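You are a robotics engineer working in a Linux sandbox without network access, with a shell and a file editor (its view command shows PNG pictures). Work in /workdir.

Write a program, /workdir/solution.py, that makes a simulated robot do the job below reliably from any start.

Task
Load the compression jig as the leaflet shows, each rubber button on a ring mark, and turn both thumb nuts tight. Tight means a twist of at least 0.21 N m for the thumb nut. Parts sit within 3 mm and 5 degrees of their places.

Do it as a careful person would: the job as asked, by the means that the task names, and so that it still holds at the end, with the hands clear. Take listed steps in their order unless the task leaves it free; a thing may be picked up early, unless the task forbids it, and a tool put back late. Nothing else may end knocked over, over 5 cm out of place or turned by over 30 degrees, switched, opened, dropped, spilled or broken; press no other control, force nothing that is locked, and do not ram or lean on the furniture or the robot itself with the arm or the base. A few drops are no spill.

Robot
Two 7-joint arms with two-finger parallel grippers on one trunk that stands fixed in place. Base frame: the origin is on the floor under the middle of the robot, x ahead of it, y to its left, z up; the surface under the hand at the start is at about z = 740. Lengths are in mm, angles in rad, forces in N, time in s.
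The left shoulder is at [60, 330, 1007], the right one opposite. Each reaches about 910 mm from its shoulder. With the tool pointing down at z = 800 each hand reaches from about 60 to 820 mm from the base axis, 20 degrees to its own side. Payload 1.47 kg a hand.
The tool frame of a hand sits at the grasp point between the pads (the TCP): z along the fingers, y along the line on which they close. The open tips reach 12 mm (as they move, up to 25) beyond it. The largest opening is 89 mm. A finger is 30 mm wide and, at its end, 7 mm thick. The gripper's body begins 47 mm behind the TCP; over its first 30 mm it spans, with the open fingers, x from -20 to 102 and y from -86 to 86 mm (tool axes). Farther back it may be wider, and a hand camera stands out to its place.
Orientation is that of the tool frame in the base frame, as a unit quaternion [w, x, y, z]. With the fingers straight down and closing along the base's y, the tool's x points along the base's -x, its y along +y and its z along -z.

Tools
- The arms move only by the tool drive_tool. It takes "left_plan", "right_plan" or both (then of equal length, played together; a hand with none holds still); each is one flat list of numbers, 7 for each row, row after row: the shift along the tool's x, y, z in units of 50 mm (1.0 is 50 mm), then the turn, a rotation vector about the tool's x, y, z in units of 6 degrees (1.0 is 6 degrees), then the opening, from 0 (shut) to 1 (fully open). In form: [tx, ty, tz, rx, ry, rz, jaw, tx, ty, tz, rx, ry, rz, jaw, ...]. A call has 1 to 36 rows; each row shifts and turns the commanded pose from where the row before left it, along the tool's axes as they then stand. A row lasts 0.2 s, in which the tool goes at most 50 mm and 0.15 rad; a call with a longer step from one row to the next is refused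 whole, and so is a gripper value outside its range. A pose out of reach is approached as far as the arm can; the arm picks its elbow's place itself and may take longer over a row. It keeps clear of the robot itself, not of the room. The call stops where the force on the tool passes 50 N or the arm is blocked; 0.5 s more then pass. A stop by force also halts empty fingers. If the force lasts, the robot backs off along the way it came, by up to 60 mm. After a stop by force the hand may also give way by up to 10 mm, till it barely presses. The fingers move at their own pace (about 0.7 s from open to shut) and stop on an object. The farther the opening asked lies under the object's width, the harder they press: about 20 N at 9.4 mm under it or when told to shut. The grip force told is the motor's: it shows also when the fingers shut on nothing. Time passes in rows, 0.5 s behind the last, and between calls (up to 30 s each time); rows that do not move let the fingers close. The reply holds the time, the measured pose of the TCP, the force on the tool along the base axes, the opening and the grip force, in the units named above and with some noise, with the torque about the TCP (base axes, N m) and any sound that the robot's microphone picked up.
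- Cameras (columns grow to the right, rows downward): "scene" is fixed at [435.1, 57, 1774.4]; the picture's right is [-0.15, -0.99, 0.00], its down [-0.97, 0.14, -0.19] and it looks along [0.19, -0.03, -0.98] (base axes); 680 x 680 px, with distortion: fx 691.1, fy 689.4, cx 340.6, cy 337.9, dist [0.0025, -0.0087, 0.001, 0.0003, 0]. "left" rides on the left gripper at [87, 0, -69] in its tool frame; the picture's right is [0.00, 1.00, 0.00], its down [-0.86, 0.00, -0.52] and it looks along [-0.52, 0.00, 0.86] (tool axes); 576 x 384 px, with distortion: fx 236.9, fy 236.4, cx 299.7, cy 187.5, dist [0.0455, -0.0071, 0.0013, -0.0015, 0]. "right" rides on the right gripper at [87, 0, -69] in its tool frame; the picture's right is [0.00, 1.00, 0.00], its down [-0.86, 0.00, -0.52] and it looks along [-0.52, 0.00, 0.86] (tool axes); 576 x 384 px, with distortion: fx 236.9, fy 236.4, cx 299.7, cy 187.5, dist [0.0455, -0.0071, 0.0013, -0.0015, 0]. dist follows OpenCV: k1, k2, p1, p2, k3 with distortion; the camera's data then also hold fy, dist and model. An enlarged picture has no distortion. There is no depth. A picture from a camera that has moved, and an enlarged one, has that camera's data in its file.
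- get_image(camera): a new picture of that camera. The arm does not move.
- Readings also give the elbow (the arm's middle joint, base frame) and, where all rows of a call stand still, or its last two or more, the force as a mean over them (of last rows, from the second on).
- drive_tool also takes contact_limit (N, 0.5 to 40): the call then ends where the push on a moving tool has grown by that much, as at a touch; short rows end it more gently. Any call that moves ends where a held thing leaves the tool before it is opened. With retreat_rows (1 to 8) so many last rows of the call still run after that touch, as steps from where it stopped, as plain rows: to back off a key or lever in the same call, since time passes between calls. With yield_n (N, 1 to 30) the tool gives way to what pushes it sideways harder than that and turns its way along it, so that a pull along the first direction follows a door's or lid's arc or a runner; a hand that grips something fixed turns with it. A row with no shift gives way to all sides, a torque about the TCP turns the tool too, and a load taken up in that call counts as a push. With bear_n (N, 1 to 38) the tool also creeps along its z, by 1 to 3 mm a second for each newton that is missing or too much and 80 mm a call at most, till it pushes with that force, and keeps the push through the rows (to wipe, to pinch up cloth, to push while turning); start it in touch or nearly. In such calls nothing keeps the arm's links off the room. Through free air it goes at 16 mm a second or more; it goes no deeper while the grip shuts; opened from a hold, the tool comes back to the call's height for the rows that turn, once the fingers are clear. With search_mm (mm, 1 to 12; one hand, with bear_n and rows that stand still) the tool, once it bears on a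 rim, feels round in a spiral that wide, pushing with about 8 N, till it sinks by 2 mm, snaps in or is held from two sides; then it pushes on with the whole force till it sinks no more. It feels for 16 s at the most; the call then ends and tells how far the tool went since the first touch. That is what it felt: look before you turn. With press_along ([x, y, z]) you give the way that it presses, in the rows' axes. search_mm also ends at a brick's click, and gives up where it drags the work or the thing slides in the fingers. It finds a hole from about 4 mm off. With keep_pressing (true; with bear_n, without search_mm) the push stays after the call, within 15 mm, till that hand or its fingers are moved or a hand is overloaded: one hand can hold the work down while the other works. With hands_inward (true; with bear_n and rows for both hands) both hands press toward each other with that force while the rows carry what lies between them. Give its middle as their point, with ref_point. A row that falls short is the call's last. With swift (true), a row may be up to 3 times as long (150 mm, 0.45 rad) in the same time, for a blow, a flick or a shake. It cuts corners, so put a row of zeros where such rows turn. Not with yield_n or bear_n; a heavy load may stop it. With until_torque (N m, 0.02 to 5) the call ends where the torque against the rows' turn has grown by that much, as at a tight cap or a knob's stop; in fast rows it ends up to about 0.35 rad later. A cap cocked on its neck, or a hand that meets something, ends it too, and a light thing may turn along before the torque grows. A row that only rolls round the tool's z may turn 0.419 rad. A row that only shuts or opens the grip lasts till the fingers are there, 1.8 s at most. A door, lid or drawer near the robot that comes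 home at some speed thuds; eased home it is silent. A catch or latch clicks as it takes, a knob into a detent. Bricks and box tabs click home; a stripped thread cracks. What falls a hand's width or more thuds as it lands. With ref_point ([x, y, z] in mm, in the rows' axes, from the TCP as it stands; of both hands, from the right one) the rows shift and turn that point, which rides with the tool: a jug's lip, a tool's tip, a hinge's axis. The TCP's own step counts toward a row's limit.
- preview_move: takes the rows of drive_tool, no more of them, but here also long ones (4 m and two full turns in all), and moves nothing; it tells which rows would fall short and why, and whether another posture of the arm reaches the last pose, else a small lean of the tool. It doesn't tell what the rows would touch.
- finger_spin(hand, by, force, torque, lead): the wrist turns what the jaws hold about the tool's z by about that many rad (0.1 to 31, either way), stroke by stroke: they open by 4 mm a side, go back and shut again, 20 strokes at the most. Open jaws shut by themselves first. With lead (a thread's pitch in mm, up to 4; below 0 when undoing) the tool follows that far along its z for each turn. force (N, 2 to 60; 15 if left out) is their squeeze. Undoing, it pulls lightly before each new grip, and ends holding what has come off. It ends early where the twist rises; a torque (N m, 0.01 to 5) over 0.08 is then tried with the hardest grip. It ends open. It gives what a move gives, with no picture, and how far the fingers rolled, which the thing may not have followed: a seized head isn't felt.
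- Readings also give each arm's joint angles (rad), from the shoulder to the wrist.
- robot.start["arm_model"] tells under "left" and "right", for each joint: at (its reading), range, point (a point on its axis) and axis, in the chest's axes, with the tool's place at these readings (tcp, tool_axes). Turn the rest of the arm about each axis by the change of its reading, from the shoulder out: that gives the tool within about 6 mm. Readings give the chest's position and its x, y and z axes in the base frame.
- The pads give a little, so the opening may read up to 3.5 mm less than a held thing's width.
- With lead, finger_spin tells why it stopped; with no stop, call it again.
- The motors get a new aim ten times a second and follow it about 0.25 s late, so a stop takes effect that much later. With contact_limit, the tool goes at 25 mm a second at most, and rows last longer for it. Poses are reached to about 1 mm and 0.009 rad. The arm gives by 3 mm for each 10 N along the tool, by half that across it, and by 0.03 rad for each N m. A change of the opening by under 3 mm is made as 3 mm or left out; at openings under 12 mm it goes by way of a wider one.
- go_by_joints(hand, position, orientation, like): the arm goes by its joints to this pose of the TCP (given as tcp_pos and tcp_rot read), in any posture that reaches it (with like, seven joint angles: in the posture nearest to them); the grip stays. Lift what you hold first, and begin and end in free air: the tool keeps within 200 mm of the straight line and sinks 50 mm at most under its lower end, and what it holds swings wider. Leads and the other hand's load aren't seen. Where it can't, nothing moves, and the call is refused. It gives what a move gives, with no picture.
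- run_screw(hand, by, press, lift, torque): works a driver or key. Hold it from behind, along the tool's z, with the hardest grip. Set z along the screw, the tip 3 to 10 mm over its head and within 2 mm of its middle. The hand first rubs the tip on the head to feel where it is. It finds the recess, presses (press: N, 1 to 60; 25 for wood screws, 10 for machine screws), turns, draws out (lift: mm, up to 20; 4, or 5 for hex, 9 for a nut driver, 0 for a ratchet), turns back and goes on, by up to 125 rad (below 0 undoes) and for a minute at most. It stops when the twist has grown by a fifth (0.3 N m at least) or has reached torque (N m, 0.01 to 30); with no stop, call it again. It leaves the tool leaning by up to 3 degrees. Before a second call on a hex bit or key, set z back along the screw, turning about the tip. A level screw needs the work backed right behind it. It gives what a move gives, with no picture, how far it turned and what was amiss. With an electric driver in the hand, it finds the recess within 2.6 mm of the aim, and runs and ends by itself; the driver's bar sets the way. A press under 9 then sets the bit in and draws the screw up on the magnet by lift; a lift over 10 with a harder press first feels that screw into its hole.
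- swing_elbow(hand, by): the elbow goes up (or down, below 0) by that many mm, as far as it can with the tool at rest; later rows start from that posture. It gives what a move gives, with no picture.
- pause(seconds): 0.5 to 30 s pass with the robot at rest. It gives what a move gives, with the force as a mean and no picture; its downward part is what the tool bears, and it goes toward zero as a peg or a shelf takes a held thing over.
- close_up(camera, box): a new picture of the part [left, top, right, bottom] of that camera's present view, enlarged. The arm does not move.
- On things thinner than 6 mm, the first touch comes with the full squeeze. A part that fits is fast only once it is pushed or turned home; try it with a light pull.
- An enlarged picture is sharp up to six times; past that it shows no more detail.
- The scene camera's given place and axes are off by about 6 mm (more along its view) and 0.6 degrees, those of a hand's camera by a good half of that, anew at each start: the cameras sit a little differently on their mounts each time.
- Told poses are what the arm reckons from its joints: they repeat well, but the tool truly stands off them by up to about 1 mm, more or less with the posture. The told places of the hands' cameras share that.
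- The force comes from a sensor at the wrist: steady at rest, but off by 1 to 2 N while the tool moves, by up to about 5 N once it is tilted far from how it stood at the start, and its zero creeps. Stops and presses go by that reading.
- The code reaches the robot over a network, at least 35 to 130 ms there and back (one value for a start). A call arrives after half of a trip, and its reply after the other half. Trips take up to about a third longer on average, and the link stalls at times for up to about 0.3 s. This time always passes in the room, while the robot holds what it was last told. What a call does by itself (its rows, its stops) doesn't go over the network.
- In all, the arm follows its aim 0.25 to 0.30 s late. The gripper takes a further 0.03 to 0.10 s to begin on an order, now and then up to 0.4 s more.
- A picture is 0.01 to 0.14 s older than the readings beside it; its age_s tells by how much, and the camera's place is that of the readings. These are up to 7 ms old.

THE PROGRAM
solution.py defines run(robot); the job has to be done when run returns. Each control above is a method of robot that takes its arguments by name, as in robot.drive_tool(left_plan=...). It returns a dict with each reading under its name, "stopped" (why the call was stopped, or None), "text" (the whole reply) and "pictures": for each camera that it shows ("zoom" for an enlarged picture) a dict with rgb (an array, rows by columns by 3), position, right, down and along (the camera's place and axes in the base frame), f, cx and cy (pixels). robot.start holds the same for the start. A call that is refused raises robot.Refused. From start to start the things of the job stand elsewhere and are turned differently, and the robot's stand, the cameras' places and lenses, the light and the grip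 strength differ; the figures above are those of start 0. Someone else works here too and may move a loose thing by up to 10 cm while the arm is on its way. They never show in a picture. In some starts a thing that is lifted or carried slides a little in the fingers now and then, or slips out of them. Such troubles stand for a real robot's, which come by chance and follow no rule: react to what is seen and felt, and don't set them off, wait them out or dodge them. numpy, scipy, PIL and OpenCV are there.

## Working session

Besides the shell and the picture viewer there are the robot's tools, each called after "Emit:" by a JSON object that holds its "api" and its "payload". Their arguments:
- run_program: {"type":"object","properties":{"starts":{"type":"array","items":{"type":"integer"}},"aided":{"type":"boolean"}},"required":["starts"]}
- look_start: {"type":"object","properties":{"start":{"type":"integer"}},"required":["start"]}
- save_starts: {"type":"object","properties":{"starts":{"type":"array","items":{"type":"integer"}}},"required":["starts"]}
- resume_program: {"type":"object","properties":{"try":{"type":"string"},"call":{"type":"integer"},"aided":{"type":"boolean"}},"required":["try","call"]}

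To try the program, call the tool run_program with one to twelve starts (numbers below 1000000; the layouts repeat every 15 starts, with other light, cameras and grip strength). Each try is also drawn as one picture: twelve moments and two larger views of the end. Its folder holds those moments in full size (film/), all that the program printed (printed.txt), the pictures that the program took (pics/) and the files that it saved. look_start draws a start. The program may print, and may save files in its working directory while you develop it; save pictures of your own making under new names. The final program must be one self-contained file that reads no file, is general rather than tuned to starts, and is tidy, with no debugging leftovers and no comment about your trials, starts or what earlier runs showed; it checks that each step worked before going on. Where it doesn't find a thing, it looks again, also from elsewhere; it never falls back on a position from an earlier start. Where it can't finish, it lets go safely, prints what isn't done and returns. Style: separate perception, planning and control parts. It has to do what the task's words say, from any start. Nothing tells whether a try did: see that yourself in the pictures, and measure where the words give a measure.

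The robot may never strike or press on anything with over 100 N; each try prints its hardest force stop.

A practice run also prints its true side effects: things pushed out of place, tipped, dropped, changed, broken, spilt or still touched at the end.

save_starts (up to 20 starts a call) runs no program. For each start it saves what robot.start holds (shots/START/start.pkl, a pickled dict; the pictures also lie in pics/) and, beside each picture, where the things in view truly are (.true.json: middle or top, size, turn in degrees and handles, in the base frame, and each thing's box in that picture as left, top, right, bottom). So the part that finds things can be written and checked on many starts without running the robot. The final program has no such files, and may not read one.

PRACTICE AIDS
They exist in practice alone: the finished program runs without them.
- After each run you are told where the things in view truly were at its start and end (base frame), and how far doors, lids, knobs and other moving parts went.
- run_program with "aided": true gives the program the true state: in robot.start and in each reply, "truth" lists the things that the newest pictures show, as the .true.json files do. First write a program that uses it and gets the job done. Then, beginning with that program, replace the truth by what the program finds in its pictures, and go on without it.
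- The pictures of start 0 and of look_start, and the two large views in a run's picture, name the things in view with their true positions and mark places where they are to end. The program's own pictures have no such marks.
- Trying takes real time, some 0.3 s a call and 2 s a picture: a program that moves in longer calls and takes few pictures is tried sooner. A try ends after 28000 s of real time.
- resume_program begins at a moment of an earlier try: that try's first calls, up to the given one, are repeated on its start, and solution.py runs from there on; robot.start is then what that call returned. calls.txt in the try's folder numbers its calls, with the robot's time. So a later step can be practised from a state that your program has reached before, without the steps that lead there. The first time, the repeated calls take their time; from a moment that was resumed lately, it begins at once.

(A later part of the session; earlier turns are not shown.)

```bash
cd /workdir; cat src/f_job.py
```

```text
# ---------------------------------------------------------------------------
# The job
# ---------------------------------------------------------------------------

WORK_AREA = Grid((700.0, -45.0), (235.0, 430.0))
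PARKED = {"left": Stance(np.array([330.0, 430.0, 930.0]), -60.0, 0.0),
          "right": Stance(np.array([330.0, -430.0, 930.0]), 60.0, 0.0)}
HOVER = 58.0                            # above a grip, for the last look at a part
PITCH = 1.5
TWIST = 0.3                             # N m, with a margin over what counts as tight
LONGEST_SPIN = 17.0                     # rad in one call
TRIES = 8


class Unfinished(Exception):
    """The job can't go on."""


class Job:
    def __init__(self, robot):
        self.link = Link(robot)
        self.hands = {side: Hand(self.link, side) for side in SHOULDERS}
        self.bench = Bench()
        self.scene_mount = np.zeros(6)
        self.origin = None              # where the part in the hand was taken from
        self.home = None                # where the jig stood before it was drawn near

    # Getting about

    def travel(self, hand, goal):
        for other in self.hands.values():
            if other is not hand and goal is not PARKED[hand.side]:
                self.park(other)
        way = route(hand.side, hand.stance, goal, hand.boxes, self.bench.points())
        hand.follow(way, 26.0 if hand.held else 36.0)

    def park(self, hand):
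        if np.linalg.norm(hand.pose.p - PARKED[hand.side].p) > 15:
            self.travel(hand, PARKED[hand.side])

    def park_both(self):
        for hand in self.hands.values():
            self.park(hand)

    # Looking

    def scene_view(self):
        self.park_both()
        whole = View(self.link.lenses["scene"], self.scene_mount)
        length, width = WORK_AREA.half
        halves = [at_height(WORK_AREA.middle, TABLE) + [(x, y, 0) for x in (-length, length) for y in (-near_end, far_end)]
                  for near_end, far_end in ((width, 15), (15, width))]
        return Mosaic([self.link.close_up("scene", whole, corners) for corners in halves], self.scene_mount)

    def survey(self):
        self.bench.adopt(survey_bench(self.scene_view(), WORK_AREA))

    def find_jig(self):
        """Find the empty base, and use its ring marks to square all three cameras with the arms."""
        view = self.scene_view()
        survey = survey_bench(view, WORK_AREA)
        bases = [thing for thing in survey.things if thing.kind == "base"]
        if not bases:
            raise Setback("the jig is not in sight")
        self.bench.jig = seen = bases[0].pose
        self.bench.adopt(survey)
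        for hand in self.hands.values():
            if not hand.calibrated:
                self.calibrate(hand)
        self.scene_mount[:3] += view.told.R.T @ at_height(self.bench.jig.p - seen.p, 0.0)
        self.bench.foreign = np.zeros((0, 3))
        self.survey()

    def calibrate(self, hand):
        sightings = []
        inward = 1 if hand.side == "right" else -1
        jig = self.bench.jig
        for swing, lean in ((-60, 10), (20, 25), (85, 5)):
            self.travel(hand, camera_stance(hand.side, jig.p, outward(hand.side, jig.p) + inward * swing, lean, 215))
            view = hand.view()
            pose, share = locate_marks(view, jig, 20 if sightings else 40, (-3, 0, 3), (5, 5, 8, 0, 0, 3))
            if share < 0.6:
                raise Setback("the jig's ring marks do not show")
            sightings.append((view, hand.pose, pose))
            jig = Pose(at_height(pose.p, jig.p[2]), pose.R)
        mount, jig, miss = calibrate_mount(sightings, hand.width)
        if miss > 0.6:
            raise Setback("the views of the jig do not agree")
        hand.mount, hand.calibrated = mount, True
        hand.white = np.median([bench_colour(view, jig.p) for view, _, _ in sightings], axis=0)
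        self.bench.jig = Pose(at_height(jig.p, TABLE + BASE_SIZE[2]), jig.R)

    def inspect(self, hand):
        """Look down on the jig: where it stands, and what lies on its top layer."""
        bench = self.bench
        hand.opening = WIDE_OPEN
        self.travel(hand, camera_stance(hand.side, bench.jig.p, bench.jig.yaw - 90, 20, 220))
        view = hand.look(slab(bench.jig, (270, 110, 0)))
        level = bench.level
        jig, score = locate_jig(view, bench.jig, level)
        if score < 0.3:
            raise Setback("the jig is no longer where it was")
        bench.jig = jig
        if level == len(LAYERS):
            slots = set(NUT_SLOTS.values())
            on_studs = {slot for slot in slots if nut_shows(view, bench.deck(level).along(slot.along), hand.white)}
            bench.gaps = {slot: bench.gaps.get(slot, 6.0) for slot in on_studs}
        elif bench.filled >= set(button_slots(level)) and locate_marks(view, bench.deck(level + 1), 3)[1] > 0.8:
            bench.filled.add(Slot("plate", level))
            return
        else:
            slots = set(spacer_slots(level) + button_slots(level))
            on_studs = {slot for slot in spacer_slots(level) if spacer_score(view, bench.seat(slot).p) > 0.3}
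        bench.filled = bench.filled - slots | on_studs
        deck = bench.deck(level)
        size = PLATE_SIZE if level else BASE_SIZE
        bench.loose = [thing for thing in bench.loose if not bench.on_jig(thing)]
        for thing in find_round_parts(view, Grid(deck.p, 105, 0.7), deck.p[2], hand.white, 0.9):
            if outside_slab(deck, size, thing.p) > 0 or min(apart(thing.p, deck.along(stud)) for stud in STUDS) < 15:
                continue
            thing.pose = locate_round_part(view, thing.kind, thing.pose, 2, (2, 2, 0, 0, 0, 0))[0]
            seated = {slot for slot in slots if slot.kind == thing.kind and apart(bench.seat(slot).p, thing.p) < 2.0}
            bench.filled |= seated
            bench.loose += [] if seated else [thing]

    def sight_loose(self, hand, thing):
        """Where a loose part is exactly, and which other parts show round it."""
        view = hand.look()
        if thing.kind == "plate":
            pose, share = locate_marks(view, thing.pose, 16, (-4, 0, 4), (3, 3, 0.5, 0, 0, 3), PLATE_CIRCLES)
            if share < 0.45:
                raise Setback("the plate is no longer where it was")
            return Thing("plate", pose), []
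        found = find_kind(view, Grid(thing.p, 42, 0.6), thing.kind, thing.floor, hand.white, 0.75)
        found = [other for other in found if apart(other.p, thing.p) < 15]
        if not found:
            raise Setback(f"the {thing.kind} part is no longer where it was")
        pose, _ = locate_round_part(view, thing.kind, found[0].pose, 3, (2, 2, 0, 0, 0, 0))
        others = find_round_parts(view, Grid(thing.p, 75), thing.floor, hand.white)
        return Thing(thing.kind, pose), [other for other in others if apart(other.p, pose.p) > 20]

    def sight_load(self, hand, view):
        """Measure how the held part lies in the jaws."""
        load = hand.load
        if load.kind == "plate":
            pose, score = locate_marks(view, load.pose, 10, (0,), (3, 3, 3, 0.5, 3, 1), PLATE_CIRCLES)
        else:
            pose, score = locate_round_part(view, load.kind, load.pose, 5, (3, 3, 1.5, 0, 0, 0))
        if score < 0.2:
            raise Setback(f"the {load.kind} part does not lie square in the hand")
        hand.held = Thing(load.kind, hand.pose.inverse() @ pose)

    def sight_stud(self, view, along):
        """Correct the jig's place by the end of one stud."""
        expected = self.bench.stud_end(along)
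        end, score = locate_stud(view, expected, 15, 6)
        if score < 0.35:
            raise Setback("the stud does not show")
        self.bench.jig = self.bench.jig.shifted(end - expected)

    # Handling parts

    def take(self, move):
        hand, bench, grip = self.hands[move.side], self.bench, move.take
        kind = move.thing.kind
        hand.opening = open_for(kind, grip.draw)
        stance = grasp_stance(move.thing, grip.heading, move.lean, grip.draw)
        self.travel(hand, within_reach(hand.side, stance.shifted(UP * HOVER), 8.0))
        thing, others = self.sight_loose(hand, move.thing)
        bench.mishaps.append((thing.p, grip.heading))
        heading = grip.heading + (wrap(thing.pose.yaw - grip.heading, 180) if kind == "plate" else 0.0)
        stance = grasp_stance(thing, heading, move.lean, grip.draw)
        if any(clearance(stance, hand.boxes, thing_points(other)) < 0.5 for other in others):
            raise Setback(f"something lies too close to the {kind} part")
        hand.follow([within_reach(hand.side, stance.shifted(UP * rise), 3.0) for rise in (45, height_of(kind) + 5)], 16)
        if hand.feel_to(stance.p, 2.5, 4.0) > 2.5:
            raise Setback(f"a finger met something beside the {kind} part")
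        hand.set_opening(0.0)
        if not hand.grips(width_of(kind)):
            raise Setback(f"the jaws did not close on the {kind} part")
        bench.mishaps.pop()
        bench.loose.remove(move.thing)
        held = hand.pose.inverse() @ Pose.level(thing.p, heading)
        hand.held = Thing(kind, Pose(held.p * [1, 0, 1], held.R))
        self.origin = Thing(kind, Pose.level(hand.load.p, heading))
        hand.rise(24.0)
        return hand

    def set_down(self, hand, goal, heading):
        """Stand the held part on a flat place and let go."""
        stance = carrying(hand.held, goal.p, heading)
        self.travel(hand, stance.shifted(UP * 14))
        self.land(hand, stance)
        self.bench.loose.append(goal)
        hand.rise(26.0)

    def land(self, hand, stance):
        if hand.feel_to(stance.p, 2.0, 3.0) > 4.5:
            raise Setback(f"the {hand.held.kind} part met something on its way down")
        hand.let_go()

    def set_aside(self, move):
        self.set_down(self.take(move), move.goal, move.put.heading)

    def present(self, hand, top, heading, back):
        """Hold the part above the studs and short of its place, so that the camera sees both."""
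        top = at_height(top, self.bench.stud_end(0)[2] + height_of(hand.held.kind) + 12)
        self.travel(hand, within_reach(hand.side, carrying(hand.held, top - back * unit(heading), heading)))

    def withdraw(self, hand):
        """Rise straight up until the finger tips are above the studs."""
        hand.rise(max(self.bench.stud_end(0)[2] + 34 - hand.pose.p[2], 16.0))

    def seat_button(self, hand, slot, heading):
        bench = self.bench
        self.present(hand, bench.seat(slot).p, heading, 14 + hand.stance.lean)
        deck = bench.deck(slot.level)
        free = [other.along for other in button_slots(slot.level) if other not in bench.filled]
        marks = np.concatenate([column(deck.along(mark), MARK_RADIUS + 8, deck.p[2], deck.p[2]) for mark in free])
        view = hand.look(np.concatenate([marks, column(hand.load.p, 22, hand.load.floor, hand.load.p[2])]))
        self.sight_load(hand, view)
        circles = tuple(circle for circle in MARK_CIRCLES if circle.along in free)
        seen, share = locate_marks(view, deck, 7, (0,), (3, 3, 0, 0, 0, 1), circles)
        if share < 0.35:
            raise Setback("the ring mark does not show")
        stance = carrying(hand.held, seen.along(slot.along, BUTTON.height), heading)
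        above = within_reach(hand.side, replace(stance, p=at_height(stance.p, hand.pose.p[2])), 3.0)
        hand.follow([above, stance.shifted(UP * 15)], 14)
        self.land(hand, stance)

    def thread_on(self, hand, slot, heading):
        """Bring a spacer or a plate over the studs and lower it to its seat."""
        bench, kind = self.bench, slot.kind
        for _ in range(3):
            self.aim_at_stud(hand, slot, heading)
            free_force = hand.force
            stance = carrying(hand.held, bench.seat(slot).p, self.aimed_heading(slot, heading))
            entered = at_height(stance.p, stance.p[2] + bench.stud_end(0)[2] - 5 - bench.seat(slot).floor)
            if hand.feel_to(entered, 1.5, 5.0) < 2.0 or hand.slide_down(entered[2], free_force) < 2.0:
                break
            hand.rise(12.0)
        else:
            raise Setback(f"the {kind} does not go onto the stud")
        if hand.slide_down(stance.p[2], free_force) > 4.0:
            self.withdraw(hand)
            raise Setback(f"the {kind} does not go down to its seat")
        hand.let_go()

    def aimed_heading(self, slot, heading):
        return heading + (wrap(self.bench.jig.yaw - heading, 180) if slot.kind == "plate" else 0.0)

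    def aim_at_stud(self, hand, slot, heading):
        """Measure the held part against a stud's end, and stand with it right above its place."""
        bench = self.bench
        heading = self.aimed_heading(slot, heading)
        if slot.kind == "plate":
            along = max(STUDS, key=lambda stud: bench.stud_end(stud) @ unit(heading))
            self.present(hand, bench.seat(slot).p, heading, 36)
            view = hand.look()
        else:
            along = slot.along
            self.present(hand, bench.seat(slot).p, heading, 17 + 0.4 * hand.stance.lean)
            end, load = bench.stud_end(along), hand.load
            view = hand.look(np.concatenate([column(load.p, 20, load.floor, load.p[2]),
                                             column(end, 13, end[2] - 18, end[2])]))
        self.sight_load(hand, view)
        self.sight_stud(view, along)
        if slot.kind == "plate":
            heading += wrap(hand.stance.heading - hand.load.pose.yaw, 180)
        top = at_height(bench.seat(slot).p, bench.stud_end(0)[2] + height_of(slot.kind) + 5)
        stance = carrying(hand.held, top, heading)
        hand.follow([stance.shifted(UP * 3), stance], 6.0)

    def fill(self, slot):
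        """Bring a part to a slot, by way of a nearer place if no one grip serves at both ends."""
        bench = self.bench
        self.clear_deck()
        for _ in range(3):
            parts = [thing for thing in bench.loose if thing.kind == slot.kind]
            if not parts:
                raise Setback(f"no {slot.kind} part is in sight")
            move = plan_filling(bench, slot)
            if move:
                break
            side = "right" if slot.kind in LAYERS else slot.side
            move = slot.kind != "plate" and plan_aside(bench, parts, lambda thing: side)
            if not move:
                raise Setback(f"no {slot.kind} part can be gripped")
            self.set_aside(move)
        else:
            raise Setback(f"no {slot.kind} part can be brought to the jig")
        hand = self.take(move)
        place = {"spacer": self.thread_on, "plate": self.thread_on, "nut": self.start_nut}.get(slot.kind, self.seat_button)
        place(hand, slot, move.put.heading)
        bench.filled.add(slot)
        self.withdraw(hand)

    def start_nut(self, hand, slot, heading):
        """Set a nut over its stud's end and give it its first turns."""
        end = self.bench.stud_end(slot.along)[2]
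        for _ in range(3):
            self.aim_at_stud(hand, slot, heading)
            hand.feel_to(hand.pose.p - UP * (hand.load.floor - end + 6), 1.0, 3.0)
            if hand.load.floor < end - 1.8:
                break
            hand.rise(12.0)
        else:
            raise Setback("the nut does not go over its stud")
        self.bench.gaps[slot] = hand.load.floor - self.bench.deck(slot.level).p[2]
        hand.held = None
        self.spin(slot, LONGEST_SPIN)

    def spin(self, slot, angle):
        """Turn the nut between the jaws; tells how far it went and whether it is tight."""
        hand = self.hands[slot.side]
        reply = self.link.call("finger_spin", hand=hand.side, by=float(angle), lead=PITCH, torque=TWIST)
        hand.opening = hand.width
        rolled = float(reply["fingers rolled"])
        self.bench.gaps[slot] -= PITCH * rolled / (2 * np.pi)
        return rolled, "torque" in (reply["stopped"] or "")

    def sight_nut(self, slot):
        """Stand over a nut on its stud and measure its place and height."""
        hand, nut = self.hands[slot.side], self.bench.seat(slot)
        hand.opening = open_for("nut") + 6
        stance = grasp_stance(nut, outward(hand.side, nut.p), 0.0)
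        above = within_reach(hand.side, stance.shifted(UP * 26 - 6 * unit(stance.heading)))
        if apart(hand.pose.p, nut.p) < 12:
            hand.follow([above], 12.0)
        else:
            self.travel(hand, above)
        view = hand.look(column(nut.p, 25, nut.floor, nut.p[2] + 4))
        pose, score = locate_round_part(view, "nut", nut.pose, 9, (4, 4, 4, 0, 0, 0))
        if score < 0.4:
            raise Setback("the nut does not show on its stud")
        self.bench.gaps[slot] += pose.p[2] - nut.p[2]
        return Thing("nut", pose)

    def turn_nut(self, slot, nut, angle):
        hand = self.hands[slot.side]
        stance = grasp_stance(nut, outward(hand.side, nut.p), 0.0)
        hand.follow([stance.shifted(UP * 17), stance], 6.0)
        outcome = self.spin(slot, angle)
        hand.rise(22.0)
        return outcome

    # The steps

    def clear_deck(self):
        """Set aside what lies loose on the jig."""
        bench = self.bench
        while strays := [thing for thing in bench.loose if bench.on_jig(thing) and thing.floor > TABLE + 5]:
            move = plan_aside(bench, strays, lambda thing: "left" if thing.kind == "nut" or thing.p[1] > 0 else "right")
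            if not move:
                raise Setback(f"the {strays[0].kind} part that lies on the jig can't be gripped")
            self.set_aside(move)

    def load_first_spacers(self):
        for slot in spacer_slots(0):
            if slot not in self.bench.filled:
                self.fill(slot)

    def draw_near(self):
        """Clear a lane and draw the jig by its studs until the hands can stand upright over them."""
        bench = self.bench
        self.home = self.home or bench.jig
        for _ in range(12):
            if nut_margin(bench.jig) > NUT_MARGIN - 2:
                return
            self.survey()
            shift = plan_drag(bench)
            lane = lane_of(bench.jig, shift)
            if not in_lane(bench, lane):
                self.drag(shift)
                self.inspect(self.hands["left"])
            while in_lane(bench, lane):
                move = plan_aside(bench, in_lane(bench, lane),
                                  lambda thing: "left" if thing.kind == "nut" or thing.p[1] > 0 else "right", lane)
                if not move:
                    raise Setback("the way of the jig can't be cleared")
                self.set_aside(move)
        raise Setback("the jig does not come within reach")

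    def drag(self, shift):
        hands = self.hands.values()
        for hand in hands:
            stance = stud_stance(self.bench, hand.side)
            hand.opening = 28.0
            above = stance.shifted(UP * 50)
            hand.follow(route(hand.side, hand.stance, above, hand.boxes, self.bench.points()))
            if hand.feel_to(stance.p, 5.0, 5.0) > 4:
                raise Setback("a finger met something beside a stud")
        self.set_openings(0.0)
        if not all(hand.grips(2 * STUD_RADIUS) for hand in hands):
            raise Setback("the jaws did not close on the studs")
        starts = {hand.side: hand.pose.p for hand in hands}
        for share in (0.3, 0.7, 1.0):
            self.link.drive({hand.side: hand.shift_rows(starts[hand.side] + share * shift - hand.pose.p, 3.0)
                             for hand in hands}, contact_limit=20)
        self.bench.jig = self.bench.jig.shifted(at_height(np.mean([hand.pose.p - starts[hand.side] for hand in hands], 0), 0))
        self.set_openings(28.0)
        for hand in hands:
            self.withdraw(hand)

    def set_openings(self, opening):
        for hand in self.hands.values():
            hand.opening = opening
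        self.link.drive({side: hand.still_rows(1) for side, hand in self.hands.items()})

    def load_layer(self, level):
        bench = self.bench
        slots = spacer_slots(level) + button_slots(level)
        for _ in range(4):
            if bench.level > level:
                return
            for slot in slots:
                if slot not in bench.filled:
                    self.fill(slot)
            self.inspect(self.hands["left"])
            if bench.filled >= set(slots):
                self.fill(Slot("plate", level))
        raise Setback(f"the {LAYERS[level]} layer does not come right")

    def fit_nut(self, slot):
        """Put a nut on its stud and run it down to the top plate."""
        if slot not in self.bench.filled:
            self.fill(slot)
        for _ in range(5):
            nut = self.sight_nut(slot)
            gap = self.bench.gaps[slot]
            if gap < 1.0:
                return
            self.turn_nut(slot, nut, min(2 * np.pi * (gap - 0.3) / PITCH, LONGEST_SPIN))
        raise Setback("the nut does not run down its stud")

    def tighten(self):
        """Turn the nuts by turns, so that the plates stay level, until neither gives any more."""
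        other_is_tight = False
        for slot in list(NUT_SLOTS.values())[::-1] * 8:
            rolled, tight = self.turn_nut(slot, self.sight_nut(slot), 2 * np.pi)
            if tight and other_is_tight and rolled < 0.2:
                return
            other_is_tight = tight
        raise Setback("the nuts do not get tight")

    def close_jig(self):
        for slot in NUT_SLOTS.values():
            self.fit_nut(slot)
        self.tighten()

    # Keeping on

    def recover(self):
        """Free the hands and look at everything afresh."""
        for hand in self.hands.values():
            if hand.held and hand.grips(width_of(hand.held.kind)):
                self.set_down(hand, self.origin, self.origin.pose.yaw)
            elif hand.opening == 0:
                hand.held = None
                hand.set_opening(min(max(hand.width + 2 * JAW_PLAY, 20.0), WIDE_OPEN))
        if self.bench.jig is not None and all(hand.calibrated for hand in self.hands.values()):
            self.park_both()
            self.inspect(self.hands["right"])
            self.survey()

    def attempt(self, step, *arguments):
        for count in range(TRIES):
            try:
                if count:
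                    self.recover()
                return step(*arguments)
            except Setback as setback:
                print("Setback:", setback)
                trouble = setback
        raise Unfinished(trouble)

    def work(self):
        self.attempt(self.find_jig)
        self.attempt(self.load_first_spacers)
        self.attempt(self.draw_near)
        for level in range(len(LAYERS)):
            self.attempt(self.load_layer, level)
        self.attempt(self.close_jig)
        self.park_both()


def run(robot):
    job = Job(robot)
    try:
        job.work()
    except Unfinished as reason:
        print("Not done:", reason)
```

```bash
cd /workdir; cat dev/lg.sh dev/off.py dev/show.py dev/dbg.py dev/ed.py; ls runs/022_start4011 runs/022_start4011/pics | head -40; nproc; free -g
```

```text
#!/bin/bash
# lg.sh RUN from to [width]
awk -v a=$2 -v b=$3 '{ if (match($0,/^  #[0-9]+/)) n=substr($0,4,RLENGTH-3)+0; if (n>=a && n<=b) print }' /workdir/runs/$1/log.txt | sed -E "s/ T \[[^]]*\]//; s/ j4,7 [-0-9.]+ [-0-9.]+//; s/\{'contact_limit': ([0-9.]+)\}/cl\1/; s/drive //; s/ t[0-9]+ / /; s/\{'stopped': .stopped in row ([0-9]+)[^:]*: (.{25}).*/STOP\1 \2/; s/locate_//; s/  +/ /g; s/\[0. 0. 0.\] //; s/\[ /[/g" | cut -c1-${4:-170}
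import pickle,glob,json,sys,time
from PIL import Image
exec(compile(''.join(open(f).read() for f in sorted(glob.glob('/workdir/src/*.py'))),'sol','exec'))
np.set_printoptions(precision=2,suppress=True,linewidth=200)
def load(run,hide=True):
    out={}
    for l in pickle.load(open(f'/workdir/runs/{run}/log.pkl','rb')):
        v=View.__new__(View);v.rgb=l['rgb'].astype(np.float32);h,w=v.rgb.shape[:2]
        if 'hid' in l: v.rgb[np.unpackbits(l['hid']).reshape(h,w)>0]=np.nan
        v.told=Pose(*l['told']);v.focal=l['focal'];v.centre=l['centre'];v.dist=l['dist'];v.mount=l['mount'];v.stand_at(v.told)
        v.tool=Pose(*l['tool']);v.width=l['width'];v.side=l['side'];v.mount=l['mount'];v.white=l.get('white');v.args=l['args'];out[l['n']]=v
        if 'hid' not in l and hide: v.hide(finger_solids(v.tool,v.width,1.2))
    return out
def img(v):
    im=v.rgb.copy();im[np.isnan(im[...,0])]=(60,0,90);return im.astype(np.uint8)
def draw(im,v,pts,col=(255,0,0)):
    for u in v.project(pts): cv2.circle(im,(int(u[0]*16),int(u[1]*16)),8,col,-1,cv2.LINE_AA,4)
def sheet(ims,cols=3,name='a',w=500):
    ims=[cv2.resize(i,(w,int(w*i.shape[0]/i.shape[1])),interpolation=cv2.INTER_AREA) for i in ims]
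    h=max(i.shape[0] for i in ims);ims=[np.pad(i,((0,h-i.shape[0]),(0,0),(0,0))) for i in ims]
    while len(ims)%cols: ims.append(ims[0]*0)
    Image.fromarray(np.vstack([np.hstack(ims[k:k+cols]) for k in range(0,len(ims),cols)])).save(f'/workdir/pics/{name}.png')
def label(im,t): cv2.putText(im,str(t),(4,20),0,.6,(255,255,0),2);return im

def unplain(x):
    if isinstance(x,tuple) and x and isinstance(x[0],str):
        if x[0]=='Pose': return Pose(x[1],x[2])
        if x[0]=='Grid': return Grid(*x[1:])
        if x[0]=='Circles': return tuple(Circle(*c) for c in x[1])
    return x
exec(open('/workdir/dev/off.py').read())
V=load(sys.argv[1]);ns=list(map(int,sys.argv[2:]))
sheet([label(img(V[n]),n) for n in ns],min(3,len(ns)),w=500)


# ---- practice-only logging ----
import pickle as _pk, time as _time
np.set_printoptions(precision=2,suppress=True,linewidth=200)
_TR=[];_LOG=[];_N=[0];_F=open('log.txt','w');_T=[0]
def _p(*a): print(*a,file=_F,flush=True)
_print=print
def _both(*a): _print('#%d'%_N[0],*a);_p('!!',*a)
_call0=Link.call
def _call(self,name,**a):
    r=_call0(self,name,**a);_N[0]+=1
    if r.get('truth'): _TR.append((_N[0],name,r['truth']))
    if 'left_tcp_pos' in r and name not in('get_image','close_up'):
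        sides=[k[:-5] for k in a if k.endswith('_plan')] or ([a['hand']] if 'hand' in a else ['left','right'])
        extra={k[:50]:str(v)[:230] for k,v in r.items() if k not in('text','pictures','truth','arm_model','time') and v is not None and not k.startswith(('left_','right_','chest')) and 'joints allow' not in k}
        for h in sides:
            n=len(a.get(h+'_plan',[]))//7
            _p('  #%d %s %s t%.0f n%d'%(_N[0],name[:5],h[0],r['time'],n),np.array(r[h+'_tcp_pos']),'F',r[h+'_force'],'T',r[h+'_wrist_torque'],'w',r[h+'_gripper_width'],r[h+'_finger_force'],'j4,7',r[h+'_joint angles'][3],r[h+'_joint angles'][6],{k:v for k,v in a.items() if not k.endswith('_plan')} or '',extra or '')
    return r
Link.call=_call
_look0=Hand.view
def _look(self,*a,**k):
    v=_look0(self,*a,**k)
    _LOG.append(dict(n=_N[0],side=self.side,rgb=np.nan_to_num(v.rgb).astype(np.uint8),white=self.white,told=(v.told.p,v.told.R),focal=v.focal,centre=v.centre,dist=v.dist,mount=self.mount,tool=(self.pose.p,self.pose.R),width=self.width,args=[]))
    _p('  #%d look %s f%.0f'%(_N[0],self.side[0],v.focal[0]))
    return v
Hand.view=_look
def _plain(x):
    if isinstance(x,Pose): return ('Pose',x.p,x.R)
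    if isinstance(x,Grid): return ('Grid',np.array(x.middle),x.half,x.step)
    if isinstance(x,tuple) and x and isinstance(x[0],Circle): return ('Circles',[(c.along,c.radius,c.look) for c in x])
    return x
_depth=[0]
def _spy(name,show):
    f=globals()[name]
    def g(*a,**k):
        _depth[0]+=1
        try: r=f(*a,**k)
        finally: _depth[0]-=1
        if not _depth[0]:
            _p('    =',name,*show(a,r))
            if _LOG and isinstance(a[0],View) and not isinstance(a[0],Mosaic): _LOG[-1]['args'].append((name,[_plain(x) for x in a[1:]]))
        return r
    globals()[name]=g
def _d(g,p): return (g.inverse()@p).p,np.degrees(turn_vector(g.R.T@p.R))
def _ts(ts): return ' '.join('%s(%.0f,%.0f)%.2f'%(t.kind[:3],*t.p[:2],t.score) for t in ts)
def _m(m): return [None] if not m else ['%s %s(%d,%d)>(%d,%d) l%d h%d/%d d%d r%.1f/%.1f'%(m.side[0],m.thing.kind,*m.thing.p[:2],*m.goal.p[:2],m.lean,m.take.heading,m.put.heading,m.take.draw,m.take.room,m.put.room)]
_spy('locate_marks',lambda a,r:(r[0].p,*_d(a[1],r[0]),'q%.2f'%r[1]))
_spy('locate_round_part',lambda a,r:(a[1],r[0].p,*_d(a[2],r[0]),'q%.2f'%r[1]))
_spy('locate_jig',lambda a,r:(r[0].p,'%.1f'%r[0].yaw,*_d(a[1],r[0]),'q%.2f'%r[1]))
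_spy('locate_stud',lambda a,r:(r[0],r[0]-a[1],'q%.2f'%r[1]))
_spy('spacer_score',lambda a,r:('q%.2f'%r,))
_spy('find_kind',lambda a,r:(_ts(r),))
_spy('find_round_parts',lambda a,r:(_ts(r),))
_spy('survey_bench',lambda a,r:(_ts(r.things),))
_spy('calibrate_mount',lambda a,r:(r[0][:3],r[0][3:]*1000,r[1].p,r[1].yaw,r[2]))
_spy('plan_filling',lambda a,r:_m(r));_spy('plan_aside',lambda a,r:_m(r));_spy('plan_drag',lambda a,r:(r,))
_JOB=[]
_init0=Job.__init__
def _init(self,robot): _init0(self,robot);_JOB.append(self)
Job.__init__=_init
_run0=run
def run(robot):
    global print
    t=_time.time()
    def print(*a,**k):
        if k: _print(*a,**k)
        else: _both(*a)
    try: _run0(robot)
    finally:
        _pk.dump(_LOG,open('log.pkl','wb'));_pk.dump(_TR,open('truth.pkl','wb'));_print('real %.0f s, cpu %.0f s'%(_time.time()-t,_time.process_time()))
def sub(path, old, new):
    path='/workdir/src/'+path
    s=open(path).read()
    assert s.count(old)==1, (path, old, s.count(old))
    open(path,'w').write(s.replace(old,new))
def between(path, a, b, new):
    path='/workdir/src/'+path
    s=open(path).read()
    assert s.count(a)==1, (path,a,s.count(a))
    i=s.index(a); j=len(s) if b is None else s.index(b,i)
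    open(path,'w').write(s[:i]+new+s[j:])
    return s[i:j]
A,B,C,P,E,J='a_head.py','b_view.py','c_fit.py','d_plan.py','e_ctrl.py','f_job.py'
runs/022_start4011:
calls.txt
film
film.png
log.pkl
log.txt
pics
printed.txt
solution.py
truth.pkl

runs/022_start4011/pics:
000_left.json
000_left.png
000_right.json
000_right.png
000_scene.json
000_scene.png
004_zoom.json
004_zoom.png
005_zoom.json
005_zoom.png
008_left.json
008_left.png
010_left.json
010_left.png
013_left.json
013_left.png
017_right.json
017_right.png
019_right.json
019_right.png
022_right.json
022_right.png
024_zoom.json
024_zoom.png
025_zoom.json
025_zoom.png
028_left.json
028_left.png
2
               total        used        free      shared  buff/cache   available
Mem:               3           0           3           0           0           3
Swap:              0           0           0
```

```bash
cd /workdir; for s in 4011 4024 4031 4005 4029 4028 4032 4034; do echo "== $s"; grep -n -i "setback\|not done" runs/022_start$s/log.txt | cut -c1-150 | head -24; done
```

```text
== 4011
232:!! Setback: the spacer does not go down to its seat
345:!! Setback: the stud does not show
385:!! Setback: the stud does not show
425:!! Setback: the stud does not show
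465:!! Setback: the stud does not show
505:!! Setback: the stud does not show
545:!! Setback: the stud does not show
585:!! Setback: the stud does not show
586:!! Not done: the stud does not show
== 4024
77:!! Setback: the jaws did not close on the spacer part
314:!! Setback: the stud does not show
350:!! Setback: the plate part has left the left hand
641:!! Setback: the stud does not show
681:!! Setback: the stud does not show
766:!! Setback: the ring mark does not show
1005:!! Setback: the plate does not go onto the stud
1078:!! Setback: no spacer part is in sight
1164:!! Setback: the green part has left the left hand
1231:!! Setback: the plate does not go onto the stud
1234:!! Setback: the plate part met something on its way down
1235:!! Not done: the plate part met something on its way down
== 4031
489:!! Setback: the plate part has left the left hand
547:!! Setback: the plate does not go onto the stud
588:!! Setback: the stud does not show
629:!! Setback: the stud does not show
670:!! Setback: the stud does not show
731:!! Setback: the plate does not go onto the stud
772:!! Setback: the stud does not show
813:!! Setback: the stud does not show
814:!! Not done: the stud does not show
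== 4005
441:!! Setback: the nut does not show on its stud
472:!! Setback: the nut does not show on its stud
501:!! Setback: the nut part is no longer where it was
515:!! Setback: the nut part is no longer where it was
529:!! Setback: the nut part is no longer where it was
570:!! Setback: the nut does not go over its stud
573:!! Setback: the nut part met something on its way down
576:!! Setback: the nut part met something on its way down
577:!! Not done: the nut part met something on its way down
== 4029
57:!! Setback: the spacer part has left the right hand
503:!! Setback: the nut does not show on its stud
524:!! Setback: the nut part has left the right hand
547:!! Setback: the nut part has left the right hand
589:!! Setback: the nut does not go over its stud
634:!! Setback: the nut does not go over its stud
682:!! Setback: no nut part is in sight
695:!! Setback: no nut part is in sight
708:!! Setback: no nut part is in sight
709:!! Not done: no nut part is in sight
== 4028
452:!! Setback: the nut does not go over its stud
== 4032
444:!! Setback: the red layer does not come right
== 4034
107:!! Setback: the black part met something on its way down
110:!! Setback: the black part met something on its way down
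113:!! Setback: the black part met something on its way down
116:!! Setback: the black part met something on its way down
119:!! Setback: the black part met something on its way down
122:!! Setback: the black part met something on its way down
125:!! Setback: the black part met something on its way down
128:!! Setback: the black part met something on its way down
129:!! Not done: the black part met something on its way down
```

```bash
cd /workdir; sed -n 205,250p runs/022_start4011/log.txt | cut -c1-210 | sed -E "s/ T \[[^]]*\]//; s/ j4,7 [-0-9.]+ [-0-9.]+//"; echo ....; sed -n 322,350p runs/022_start4011/log.txt | cut -c1-210| sed -E "s/ T \[[^]]*\]//; s/ j4,7 [-0-9.]+ [-0-9.]+//"
```

```text
    = locate_stud [717.83 -74.74 829.5 ] [-1.02 -1.91  0.  ] q0.83
  #139 drive r t271 n6 [717.8 -74.4 862. ] F [0.3, -0.2, 0.0] w 23.6 28.0  
  #140 drive r t273 n7 [718.1 -75.3 852.6] F [0.0, 0.3, -0.1] w 23.6 28.2 {'contact_limit': 5.0} 
  #141 drive r t276 n13 [717.9 -75.1 804.2] F [0.7, 0.1, 0.1] w 23.1 27.8 {'contact_limit': 5.0} 
  #142 drive r t277 n1 [717.9 -75.1 804.3] F [0.3, -0.1, 0.0] w 34.3 0.1  
  #143 drive r t279 n6 [717.5 -75.5 863.8] F [0.3, 0.1, 0.0] w 34.3 0.0  
    = plan_filling l spacer(630,65)>(718,69) l4 h-20/-20 d0 r16.1/12.1
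  #144 drive r t284 n18 [ 330.8 -431.5  929.8] F [0.3, 0.1, -0.4] w 34.3 0.0  
  #145 drive l t288 n17 [630.9  65.1 827.1] F [0.2, 0.2, -0.5] w 33.7 0.1  
  #146 look l f237
    = find_kind spa(632,67)0.74
    = locate_round_part spacer [632.46  66.51 749.4 ] [ 0.06 -0.29  0.  ] [0. 0. 0.] q0.80
    = find_round_parts nut(635,-1)0.89 spa(632,67)0.75
  #147 drive l t290 n5 [631.6  66.7 781.9] F [0.4, 0.2, -0.5] w 33.7 0.1  
  #148 drive l t293 n6 [631.8  66.5 767.4] F [0.3, 0.1, -0.1] w 33.7 0.1 {'contact_limit': 4.0} 
  #149 drive l t294 n1 [631.9  66.5 767.5] F [0.3, 0.2, -0.2] w 24.0 28.5  
  #150 drive l t295 n4 [631.2  66.8 791.2] F [0.2, 0.0, -0.8] w 24.0 27.6  
  #151 drive l t298 n8 [700.4  75.4 868.9] F [0.3, 0.0, -0.8] w 24.0 27.8  
  #152 look l f812
    = locate_round_part spacer [698.7   76.01 848.36] [-2.33 -0.03 -2.44] [0. 0. 0.] q0.59
    = locate_stud [720.03  70.01 829.5 ] [1.45 0.76 0.  ] q0.78
  #153 drive l t300 n7 [721.8  69.5 864.2] F [0.3, -0.1, -0.6] w 24.0 28.2  
  #154 drive l t302 n7 [721.8  69.4 857.2] F [-1.2, 0.7, 2.6] w 24.0 28.3 {'contact_limit': 5.0} 
  #155 drive l t303 n2 [721.4  69.5 851.6] F [-0.3, 0.4, -0.3] w 24.0 27.5 {'contact_limit': 5.0} 
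  #156 drive l t304 n12 [721.3  69.9 846.5] F [-0.3, 0.0, -0.7] w 24.0 27.7 {'contact_limit': 5.0} {'stopped': "stopped in row 4 (left hand): the force on the tool changed 
  #157 drive l t305 n11 [721.3  69.9 846.5] F [0.2, 0.1, -0.8] w 24.0 28.2 {'contact_limit': 5.0} {'stopped': "stopped in row 2 (left hand): the force on the tool changed 
  #158 drive l t307 n4 [721.9  69.2 863.6] F [0.3, 0.2, -0.9] w 24.0 27.8  
!! Setback: the spacer does not go down to its seat
  #159 drive l t309 n9 [634.3  66.5 783.7] F [0.4, 0.1, -0.5] w 24.0 27.9  
  #160 drive l t311 n7 [634.3  65.4 769.8] F [0.2, 0.2, -0.5] w 24.0 28.3 {'contact_limit': 3.0} 
  #161 drive l t312 n1 [634.3  65.4 769.8] F [0.2, 0.2, -0.2] w 34.0 0.1  
  #162 drive l t313 n4 [634.2  65.6 795.8] F [0.4, 0.3, -0.8] w 34.0 0.0  
  #163 drive l t317 n17 [329.9 429.9 929.2] F [0.4, 0.3, -0.5] w 34.0 0.1  
  #164 drive r t322 n18 [672.6  -1.8 881.5] F [0.2, 0.0, 0.2] w 88.7 0.1  
  #165 look r f424
    = locate_jig [718.36  -2.38 756.  ] 89.7 [-0.39  1.29  0.  ] [0.   0.   0.01] q0.73
    = spacer_score q0.53
    = spacer_score q0.04
    = find_round_parts spa(650,53)0.66
  #166 drive r t326 n18 [ 330.1 -429.4  929.1] F [0.2, -0.2, -0.1] w 88.7 0.0  
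    = survey_bench nut(633,-3)0.98 nut(557,-104)0.98 red(670,-300)0.96 red(640,-223)0.96 red(756,-189)0.96 gre(769,-266)0.95 gre(691,-158)0.95 gre(691,-340)0.94 spa(589,-32)0.81 spa(632,64)0.78 spa(553,111)0.77
    = plan_filling l spacer(632,64)>(718,69) l4 h-20/-20 d0 r16.5/12.1
  #169 drive l t332 n17 [630.2  62.3 824.4] F [0.2, 0.4, -0.3] w 34.0 0.2  
  #170 look l f237
    = find_kind spa(634,66)0.75
    = locate_round_part spacer [633.87  64.78 749.4 ] [ 0.07 -1.02  0.  ] [0. 0. 0.] q0.80
....
  #221 drive r t425 n20 [ 329.3 -430.8  928.4] F [0.3, 0.0, -0.2] w 39.3 0.0  
  #222 drive l t429 n18 [673.6  -2.2 880.5] F [0.1, 0.2, -0.4] w 88.7 0.0  
  #223 look l f440
    = locate_jig [719.29  -1.69 756.  ] 89.7 [0.34 0.33 0.  ] [ 0.    0.   -0.05] q0.73
    = locate_marks [718.81  -0.57 799.48] [1.12 0.49 2.48] [ 0.    0.   -0.05] q0.21
    = spacer_score q0.62
    = spacer_score q0.57
    = find_round_parts red(719,-0)0.98 red(719,-39)0.96 red(720,37)0.96 spa(721,69)0.56 spa(649,-2)0.56
    = locate_round_part red [719.07  -0.85 789.  ] [-0.22 -0.56  0.  ] [0. 0. 0.] q0.93
    = locate_round_part red [718.96 -38.53 789.  ] [-0.33  0.26  0.  ] [0. 0. 0.] q0.91
    = locate_round_part red [719.81  37.36 789.  ] [-0.18  0.55  0.  ] [0. 0. 0.] q0.90
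    = plan_filling l plate(780,215)>(719,-1) l16 h-96/-90 d12 r20.0/20.0
  #224 drive l t433 n15 [762.1 225.3 833.1] F [0.3, 0.3, -0.3] w 80.1 0.1  
  #225 look l f237
    = locate_marks [781.82 217.58 760.32] [ 2.09 -1.37 -1.68] [ 0.    0.   -0.21] q0.68
  #226 drive l t435 n6 [770.6 225.4 787.2] F [0.1, 0.4, -0.4] w 80.1 0.1  
  #227 drive l t437 n6 [770.2 225.5 773.3] F [0.3, 0.2, -0.4] w 80.1 0.0 {'contact_limit': 4.0} 
  #228 drive l t439 n1 [770.6 224.7 775.4] F [0.8, 0.9, 2.5] w 46.1 27.8  
  #229 drive l t440 n4 [770.2 225.1 796.9] F [0.3, 0.2, -5.4] w 46.1 27.4  
  #230 drive l t444 n13 [719.6  40.3 864. ] F [0.0, 0.3, -5.3] w 46.1 27.7  
  #231 look l f237
    = locate_marks [719.54  33.26 848.34] [ 1.43 -0.05 -0.56] [-0.15 -0.29 -0.12] q0.73
    = locate_stud [718.95 -72.87 829.5 ] [0.08 0.82 0.  ] q0.29
!! Setback: the stud does not show
  #232 drive l t447 n13 [771.3 225.7 790.1] F [0.1, 0.3, -5.2] w 46.1 27.7  
  #233 drive l t449 n8 [770.7 225.8 775.9] F [0.2, 0.3, -5.1] w 46.1 27.6 {'contact_limit': 3.0} 
  #234 drive l t450 n1 [771.3 225.3 776.8] F [0.2, 0.5, -0.1] w 55.6 0.1  
  #235 drive l t452 n4 [771.2 225.4 802.3] F [0.2, 0.4, -0.2] w 55.6 0.1  
  #236 drive l t456 n17 [329.6 430.5 927.3] F [0.2, 0.0, -0.3] w 55.6 0.1  
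```

```bash
cd /workdir; grep -n "stopped in row" runs/022_start4011/log.txt | cut -c1-400 | sed -E "s/ j4,7 [-0-9.]+ [-0-9.]+//" | head -5;  grep "stopped in row" runs/022_start4034/log.txt | cut -c1-400 | head -3; grep -h "locate_stud" runs/022_start*/log.txt | sed -E 's/.*q//' | sort | awk '{printf "%s ",$1}' ; echo; grep -B2 "locate_stud" runs/022_start*/log.txt | grep -A1 locate_marks | grep locate_stud | sed -E 's/runs.022_start//; s/log.txt:|log.txt-//' | cut -c1-110; python dev/show.py 022_start4011 231 152 223
```

```text
229:  #156 drive l t304 n12 [721.3  69.9 846.5] F [-0.3, 0.0, -0.7] T [0.01, 0.04, 0.0] w 24.0 27.7 {'contact_limit': 5.0} {'stopped': "stopped in row 4 (left hand): the force on the tool changed by as much as was asked; the commanded pose now lies on the row's line, as far along as the tool got", 'stopped in row 4 (left hand)': "the force on the tool changed by as much as was as
230:  #157 drive l t305 n11 [721.3  69.9 846.5] F [0.2, 0.1, -0.8] T [0.0, 0.03, -0.01] w 24.0 28.2 {'contact_limit': 5.0} {'stopped': "stopped in row 2 (left hand): the force on the tool changed by as much as was asked; the commanded pose now lies on the row's line, as far along as the tool got", 'stopped in row 2 (left hand)': "the force on the tool changed by as much as was as
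262:  #179 drive l t347 n13 [721.2  69.6 834.1] F [-0.1, 0.4, -0.8] T [-0.02, 0.06, 0.0] w 23.6 28.1 {'contact_limit': 5.0} {'stopped': "stopped in row 8 (left hand): the force on the tool changed by as much as was asked; the commanded pose now lies on the row's line, as far along as the tool got", 'stopped in row 8 (left hand)': "the force on the tool changed by as much as was a
263:  #180 drive l t348 n8 [720.9  69.5 825.9] F [-0.6, 0.7, -0.7] T [-0.05, -0.01, -0.01] w 23.6 27.2 {'contact_limit': 5.0} {'stopped': "stopped in row 4 (left hand): the force on the tool changed by as much as was asked; the commanded pose now lies on the row's line, as far along as the tool got", 'stopped in row 4 (left hand)': "the force on the tool changed by as much as was 
  #73 drive l t155 n8 [718.3 -34.  793.1] F [-0.5, -0.3, 0.7] T [0.03, -0.05, 0.03] w 27.3 23.9 j4,7 0.984 -0.901 {'contact_limit': 3.0} {'stopped': "stopped in row 8 (left hand): the force on the tool changed by as much as was asked; the commanded pose now lies on the row's line, as far along as the tool got", 'stopped in row 8 (left hand)': "the force on the tool changed by as much as was asked;
  #75 drive l t160 n7 [ 639.  -175.5  776.6] F [-0.5, -0.5, 0.4] T [0.04, -0.07, 0.03] w 27.3 23.7 j4,7 1.161 0.248 {'contact_limit': 3.0} {'stopped': "stopped in row 7 (left hand): the force on the tool changed by as much as was asked; the commanded pose now lies on the row's line, as far along as the tool got", 'stopped in row 7 (left hand)': "the force on the tool changed by as much as was aske
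  #77 drive l t164 n7 [ 638.6 -175.3  776.7] F [-0.1, -0.4, 0.3] T [0.05, -0.03, 0.03] w 27.3 23.6 j4,7 1.162 0.251 {'contact_limit': 3.0} {'stopped': "stopped in row 7 (left hand): the force on the tool changed by as much as was asked; the commanded pose now lies on the row's line, as far along as the tool got", 'stopped in row 7 (left hand)': "the force on the tool changed by as much as was aske
0.22 0.23 0.23 0.25 0.25 0.26 0.28 0.28 0.28 0.29 0.31 0.33 0.33 0.34 0.35 0.35 0.35 0.36 0.37 0.38 0.38 0.39 0.39 0.40 0.40 0.40 0.41 0.42 0.42 0.43 0.44 0.46 0.46 0.48 0.48 0.49 0.50 0.50 0.50 0.51 0.51 0.52 0.53 0.54 0.54 0.54 0.54 0.55 0.55 0.55 0.57 0.57 0.57 0.57 0.57 0.58 0.59 0.59 0.59 0.59 0.60 0.61 0.61 0.62 0.62 0.62 0.62 0.63 0.64 0.64 0.65 0.65 0.65 0.65 0.66 0.66 0.67 0.67 0.68 0.68 0.68 0.69 0.69 0.70 0.70 0.70 0.70 0.70 0.70 0.71 0.71 0.71 0.71 0.71 0.71 0.71 0.71 0.72 0.72 0.72 0.72 0.73 0.73 0.73 0.74 0.74 0.74 0.75 0.75 0.75 0.75 0.75 0.76 0.76 0.77 0.77 0.77 0.77 0.78 0.78 0.78 0.79 0.79 0.79 0.79 0.79 0.79 0.79 0.79 0.79 0.80 0.80 0.80 0.80 0.81 0.81 0.81 0.81 0.81 0.82 0.82 0.83 
4005/    = locate_stud [718.77 -75.5  829.5 ] [0.17 0.21 0.  ] q0.48
4005/    = locate_stud [718.64 -74.5  829.5 ] [0.51 0.47 0.  ] q0.48
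4005/    = locate_stud [718.11 -74.37 829.5 ] [-0.13  0.83  0.  ] q0.55
4011/    = locate_stud [718.86 -72.84 829.5 ] [-0.04  0.72  0.  ] q0.54
4011/    = locate_stud [718.95 -72.87 829.5 ] [0.08 0.82 0.  ] q0.29
4011/    = locate_stud [719.33 -73.82 829.5 ] [ 0.21 -0.32  0.  ] q0.23
4011/    = locate_stud [719.44 -73.09 829.5 ] [0.48 0.25 0.  ] q0.23
4011/    = locate_stud [719.52 -73.47 829.5 ] [0.51 0.38 0.  ] q0.22
4011/    = locate_stud [719.29 -73.32 829.5 ] [0.43 0.87 0.  ] q0.28
4011/    = locate_stud [719.12 -73.21 829.5 ] [0.33 0.8  0.  ] q0.25
4011/    = locate_stud [718.22 -73.49 829.5 ] [-0.84  0.71  0.  ] q0.26
4021/    = locate_stud [719.68 -73.02 829.5 ] [0.14 0.23 0.  ] q0.51
4021/    = locate_stud [719.63 -72.73 829.5 ] [-0.12  0.16  0.  ] q0.53
4021/    = locate_stud [719.79 -72.84 829.5 ] [0.15 0.46 0.  ] q0.54
4024/    = locate_stud [718.18 -72.52 829.5 ] [-1.03  0.13  0.  ] q0.38
4024/    = locate_stud [719.59 -75.4  829.5 ] [-0.59 -1.81  0.  ] q0.28
4024/    = locate_stud [718.62 -77.56 829.5 ] [-0.72 -2.51  0.  ] q0.36
4024/    = locate_stud [719.09 -76.43 829.5 ] [0.47 1.14 0.  ] q0.35
4024/    = locate_stud [718.6  -77.74 829.5 ] [-0.58 -2.28  0.  ] q0.28
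4024/    = locate_stud [718.32 -78.69 829.5 ] [-0.69 -0.98  0.  ] q0.25
4024/    = locate_stud [712.97 -71.4  829.5 ] [-6.18  5.67  0.  ] q0.37
4024/    = locate_stud [719.09 -67.7  829.5 ] [6.12 3.7  0.  ] q0.46
4024/    = locate_stud [719.5  -66.74 829.5 ] [0.41 0.95 0.  ] q0.40
4024/    = locate_stud [718.03 -78.25 829.5 ] [-0.95 -0.04  0.  ] q0.50
4024/    = locate_stud [718.33 -77.87 829.5 ] [0.3  0.38 0.  ] q0.43
4024/    = locate_stud [718.38 -77.94 829.5 ] [ 0.05 -0.08  0.  ] q0.42
4027/    = locate_stud [718.97 -73.12 829.5 ] [-0.35  0.46  0.  ] q0.44
4027/    = locate_stud [718.92 -73.42 829.5 ] [-0.48 -0.32  0.  ] q0.41
4027/    = locate_stud [718.62 -73.31 829.5 ] [-0.89  0.05  0.  ] q0.40
4028/    = locate_stud [720.55 -73.14 829.5 ] [ 0.39 -0.07  0.  ] q0.57
4028/    = locate_stud [720.61 -73.17 829.5 ] [ 0.05 -0.03  0.  ] q0.55
4028/    = locate_stud [720.66 -72.73 829.5 ] [0.46 0.41 0.  ] q0.58
4029/    = locate_stud [718.38 -75.75 829.5 ] [ 0.22 -0.17  0.  ] q0.49
4029/    = locate_stud [718.29 -76.02 829.5 ] [0.3  0.07 0.  ] q0.59
4029/    = locate_stud [718.13 -75.38 829.5 ] [0.15 0.38 0.  ] q0.50
4031/    = locate_stud [719.22 -76.8  829.5 ] [-0.04  0.27  0.  ] q0.63
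4031/    = locate_stud [719.64 -77.1  829.5 ] [ 0.03 -0.52  0.  ] q0.57
4031/    = locate_stud [713.57  61.63 829.5 ] [-5.77 -5.77  0.  ] q0.35
4031/    = locate_stud [718.42  57.99 829.5 ] [ 4.85 -3.64  0.  ] q0.39
4031/    = locate_stud [717.94  58.45 829.5 ] [-0.48  0.46  0.  ] q0.42
4031/    = locate_stud [718.94  69.57 829.5 ] [-0.38  2.42  0.  ] q0.33
4031/    = locate_stud [713.35  61.76 829.5 ] [-5.79 -5.79  0.  ] q0.34
4031/    = locate_stud [719.41  69.15 829.5 ] [-0.03  1.96  0.  ] q0.31
4031/    = locate_stud [712.93  60.92 829.5 ] [-6.19 -6.19  0.  ] q0.39
4031/    = locate_stud [717.57  58.53 829.5 ] [ 4.64 -2.39  0.  ] q0.40
4031/    = locate_stud [718.55  57.63 829.5 ] [ 0.98 -0.9   0.  ] q0.38
4031/    = locate_stud [713.62  62.08 829.5 ] [-5.83 -5.04  0.  ] q0.33
4031/    = locate_stud [713.3   62.25 829.5 ] [-5.82 -5.16  0.  ] q0.35
4032/    = locate_stud [718.38 -73.54 829.5 ] [-0.61 -0.06  0.  ] q0.51
4032/    = locate_stud [718.76 -73.51 829.5 ] [-0.65 -0.11  0.  ] q0.55
4032/    = locate_stud [717.92 -73.25 829.5 ] [-1.44 -0.05  0.  ] q0.46
```

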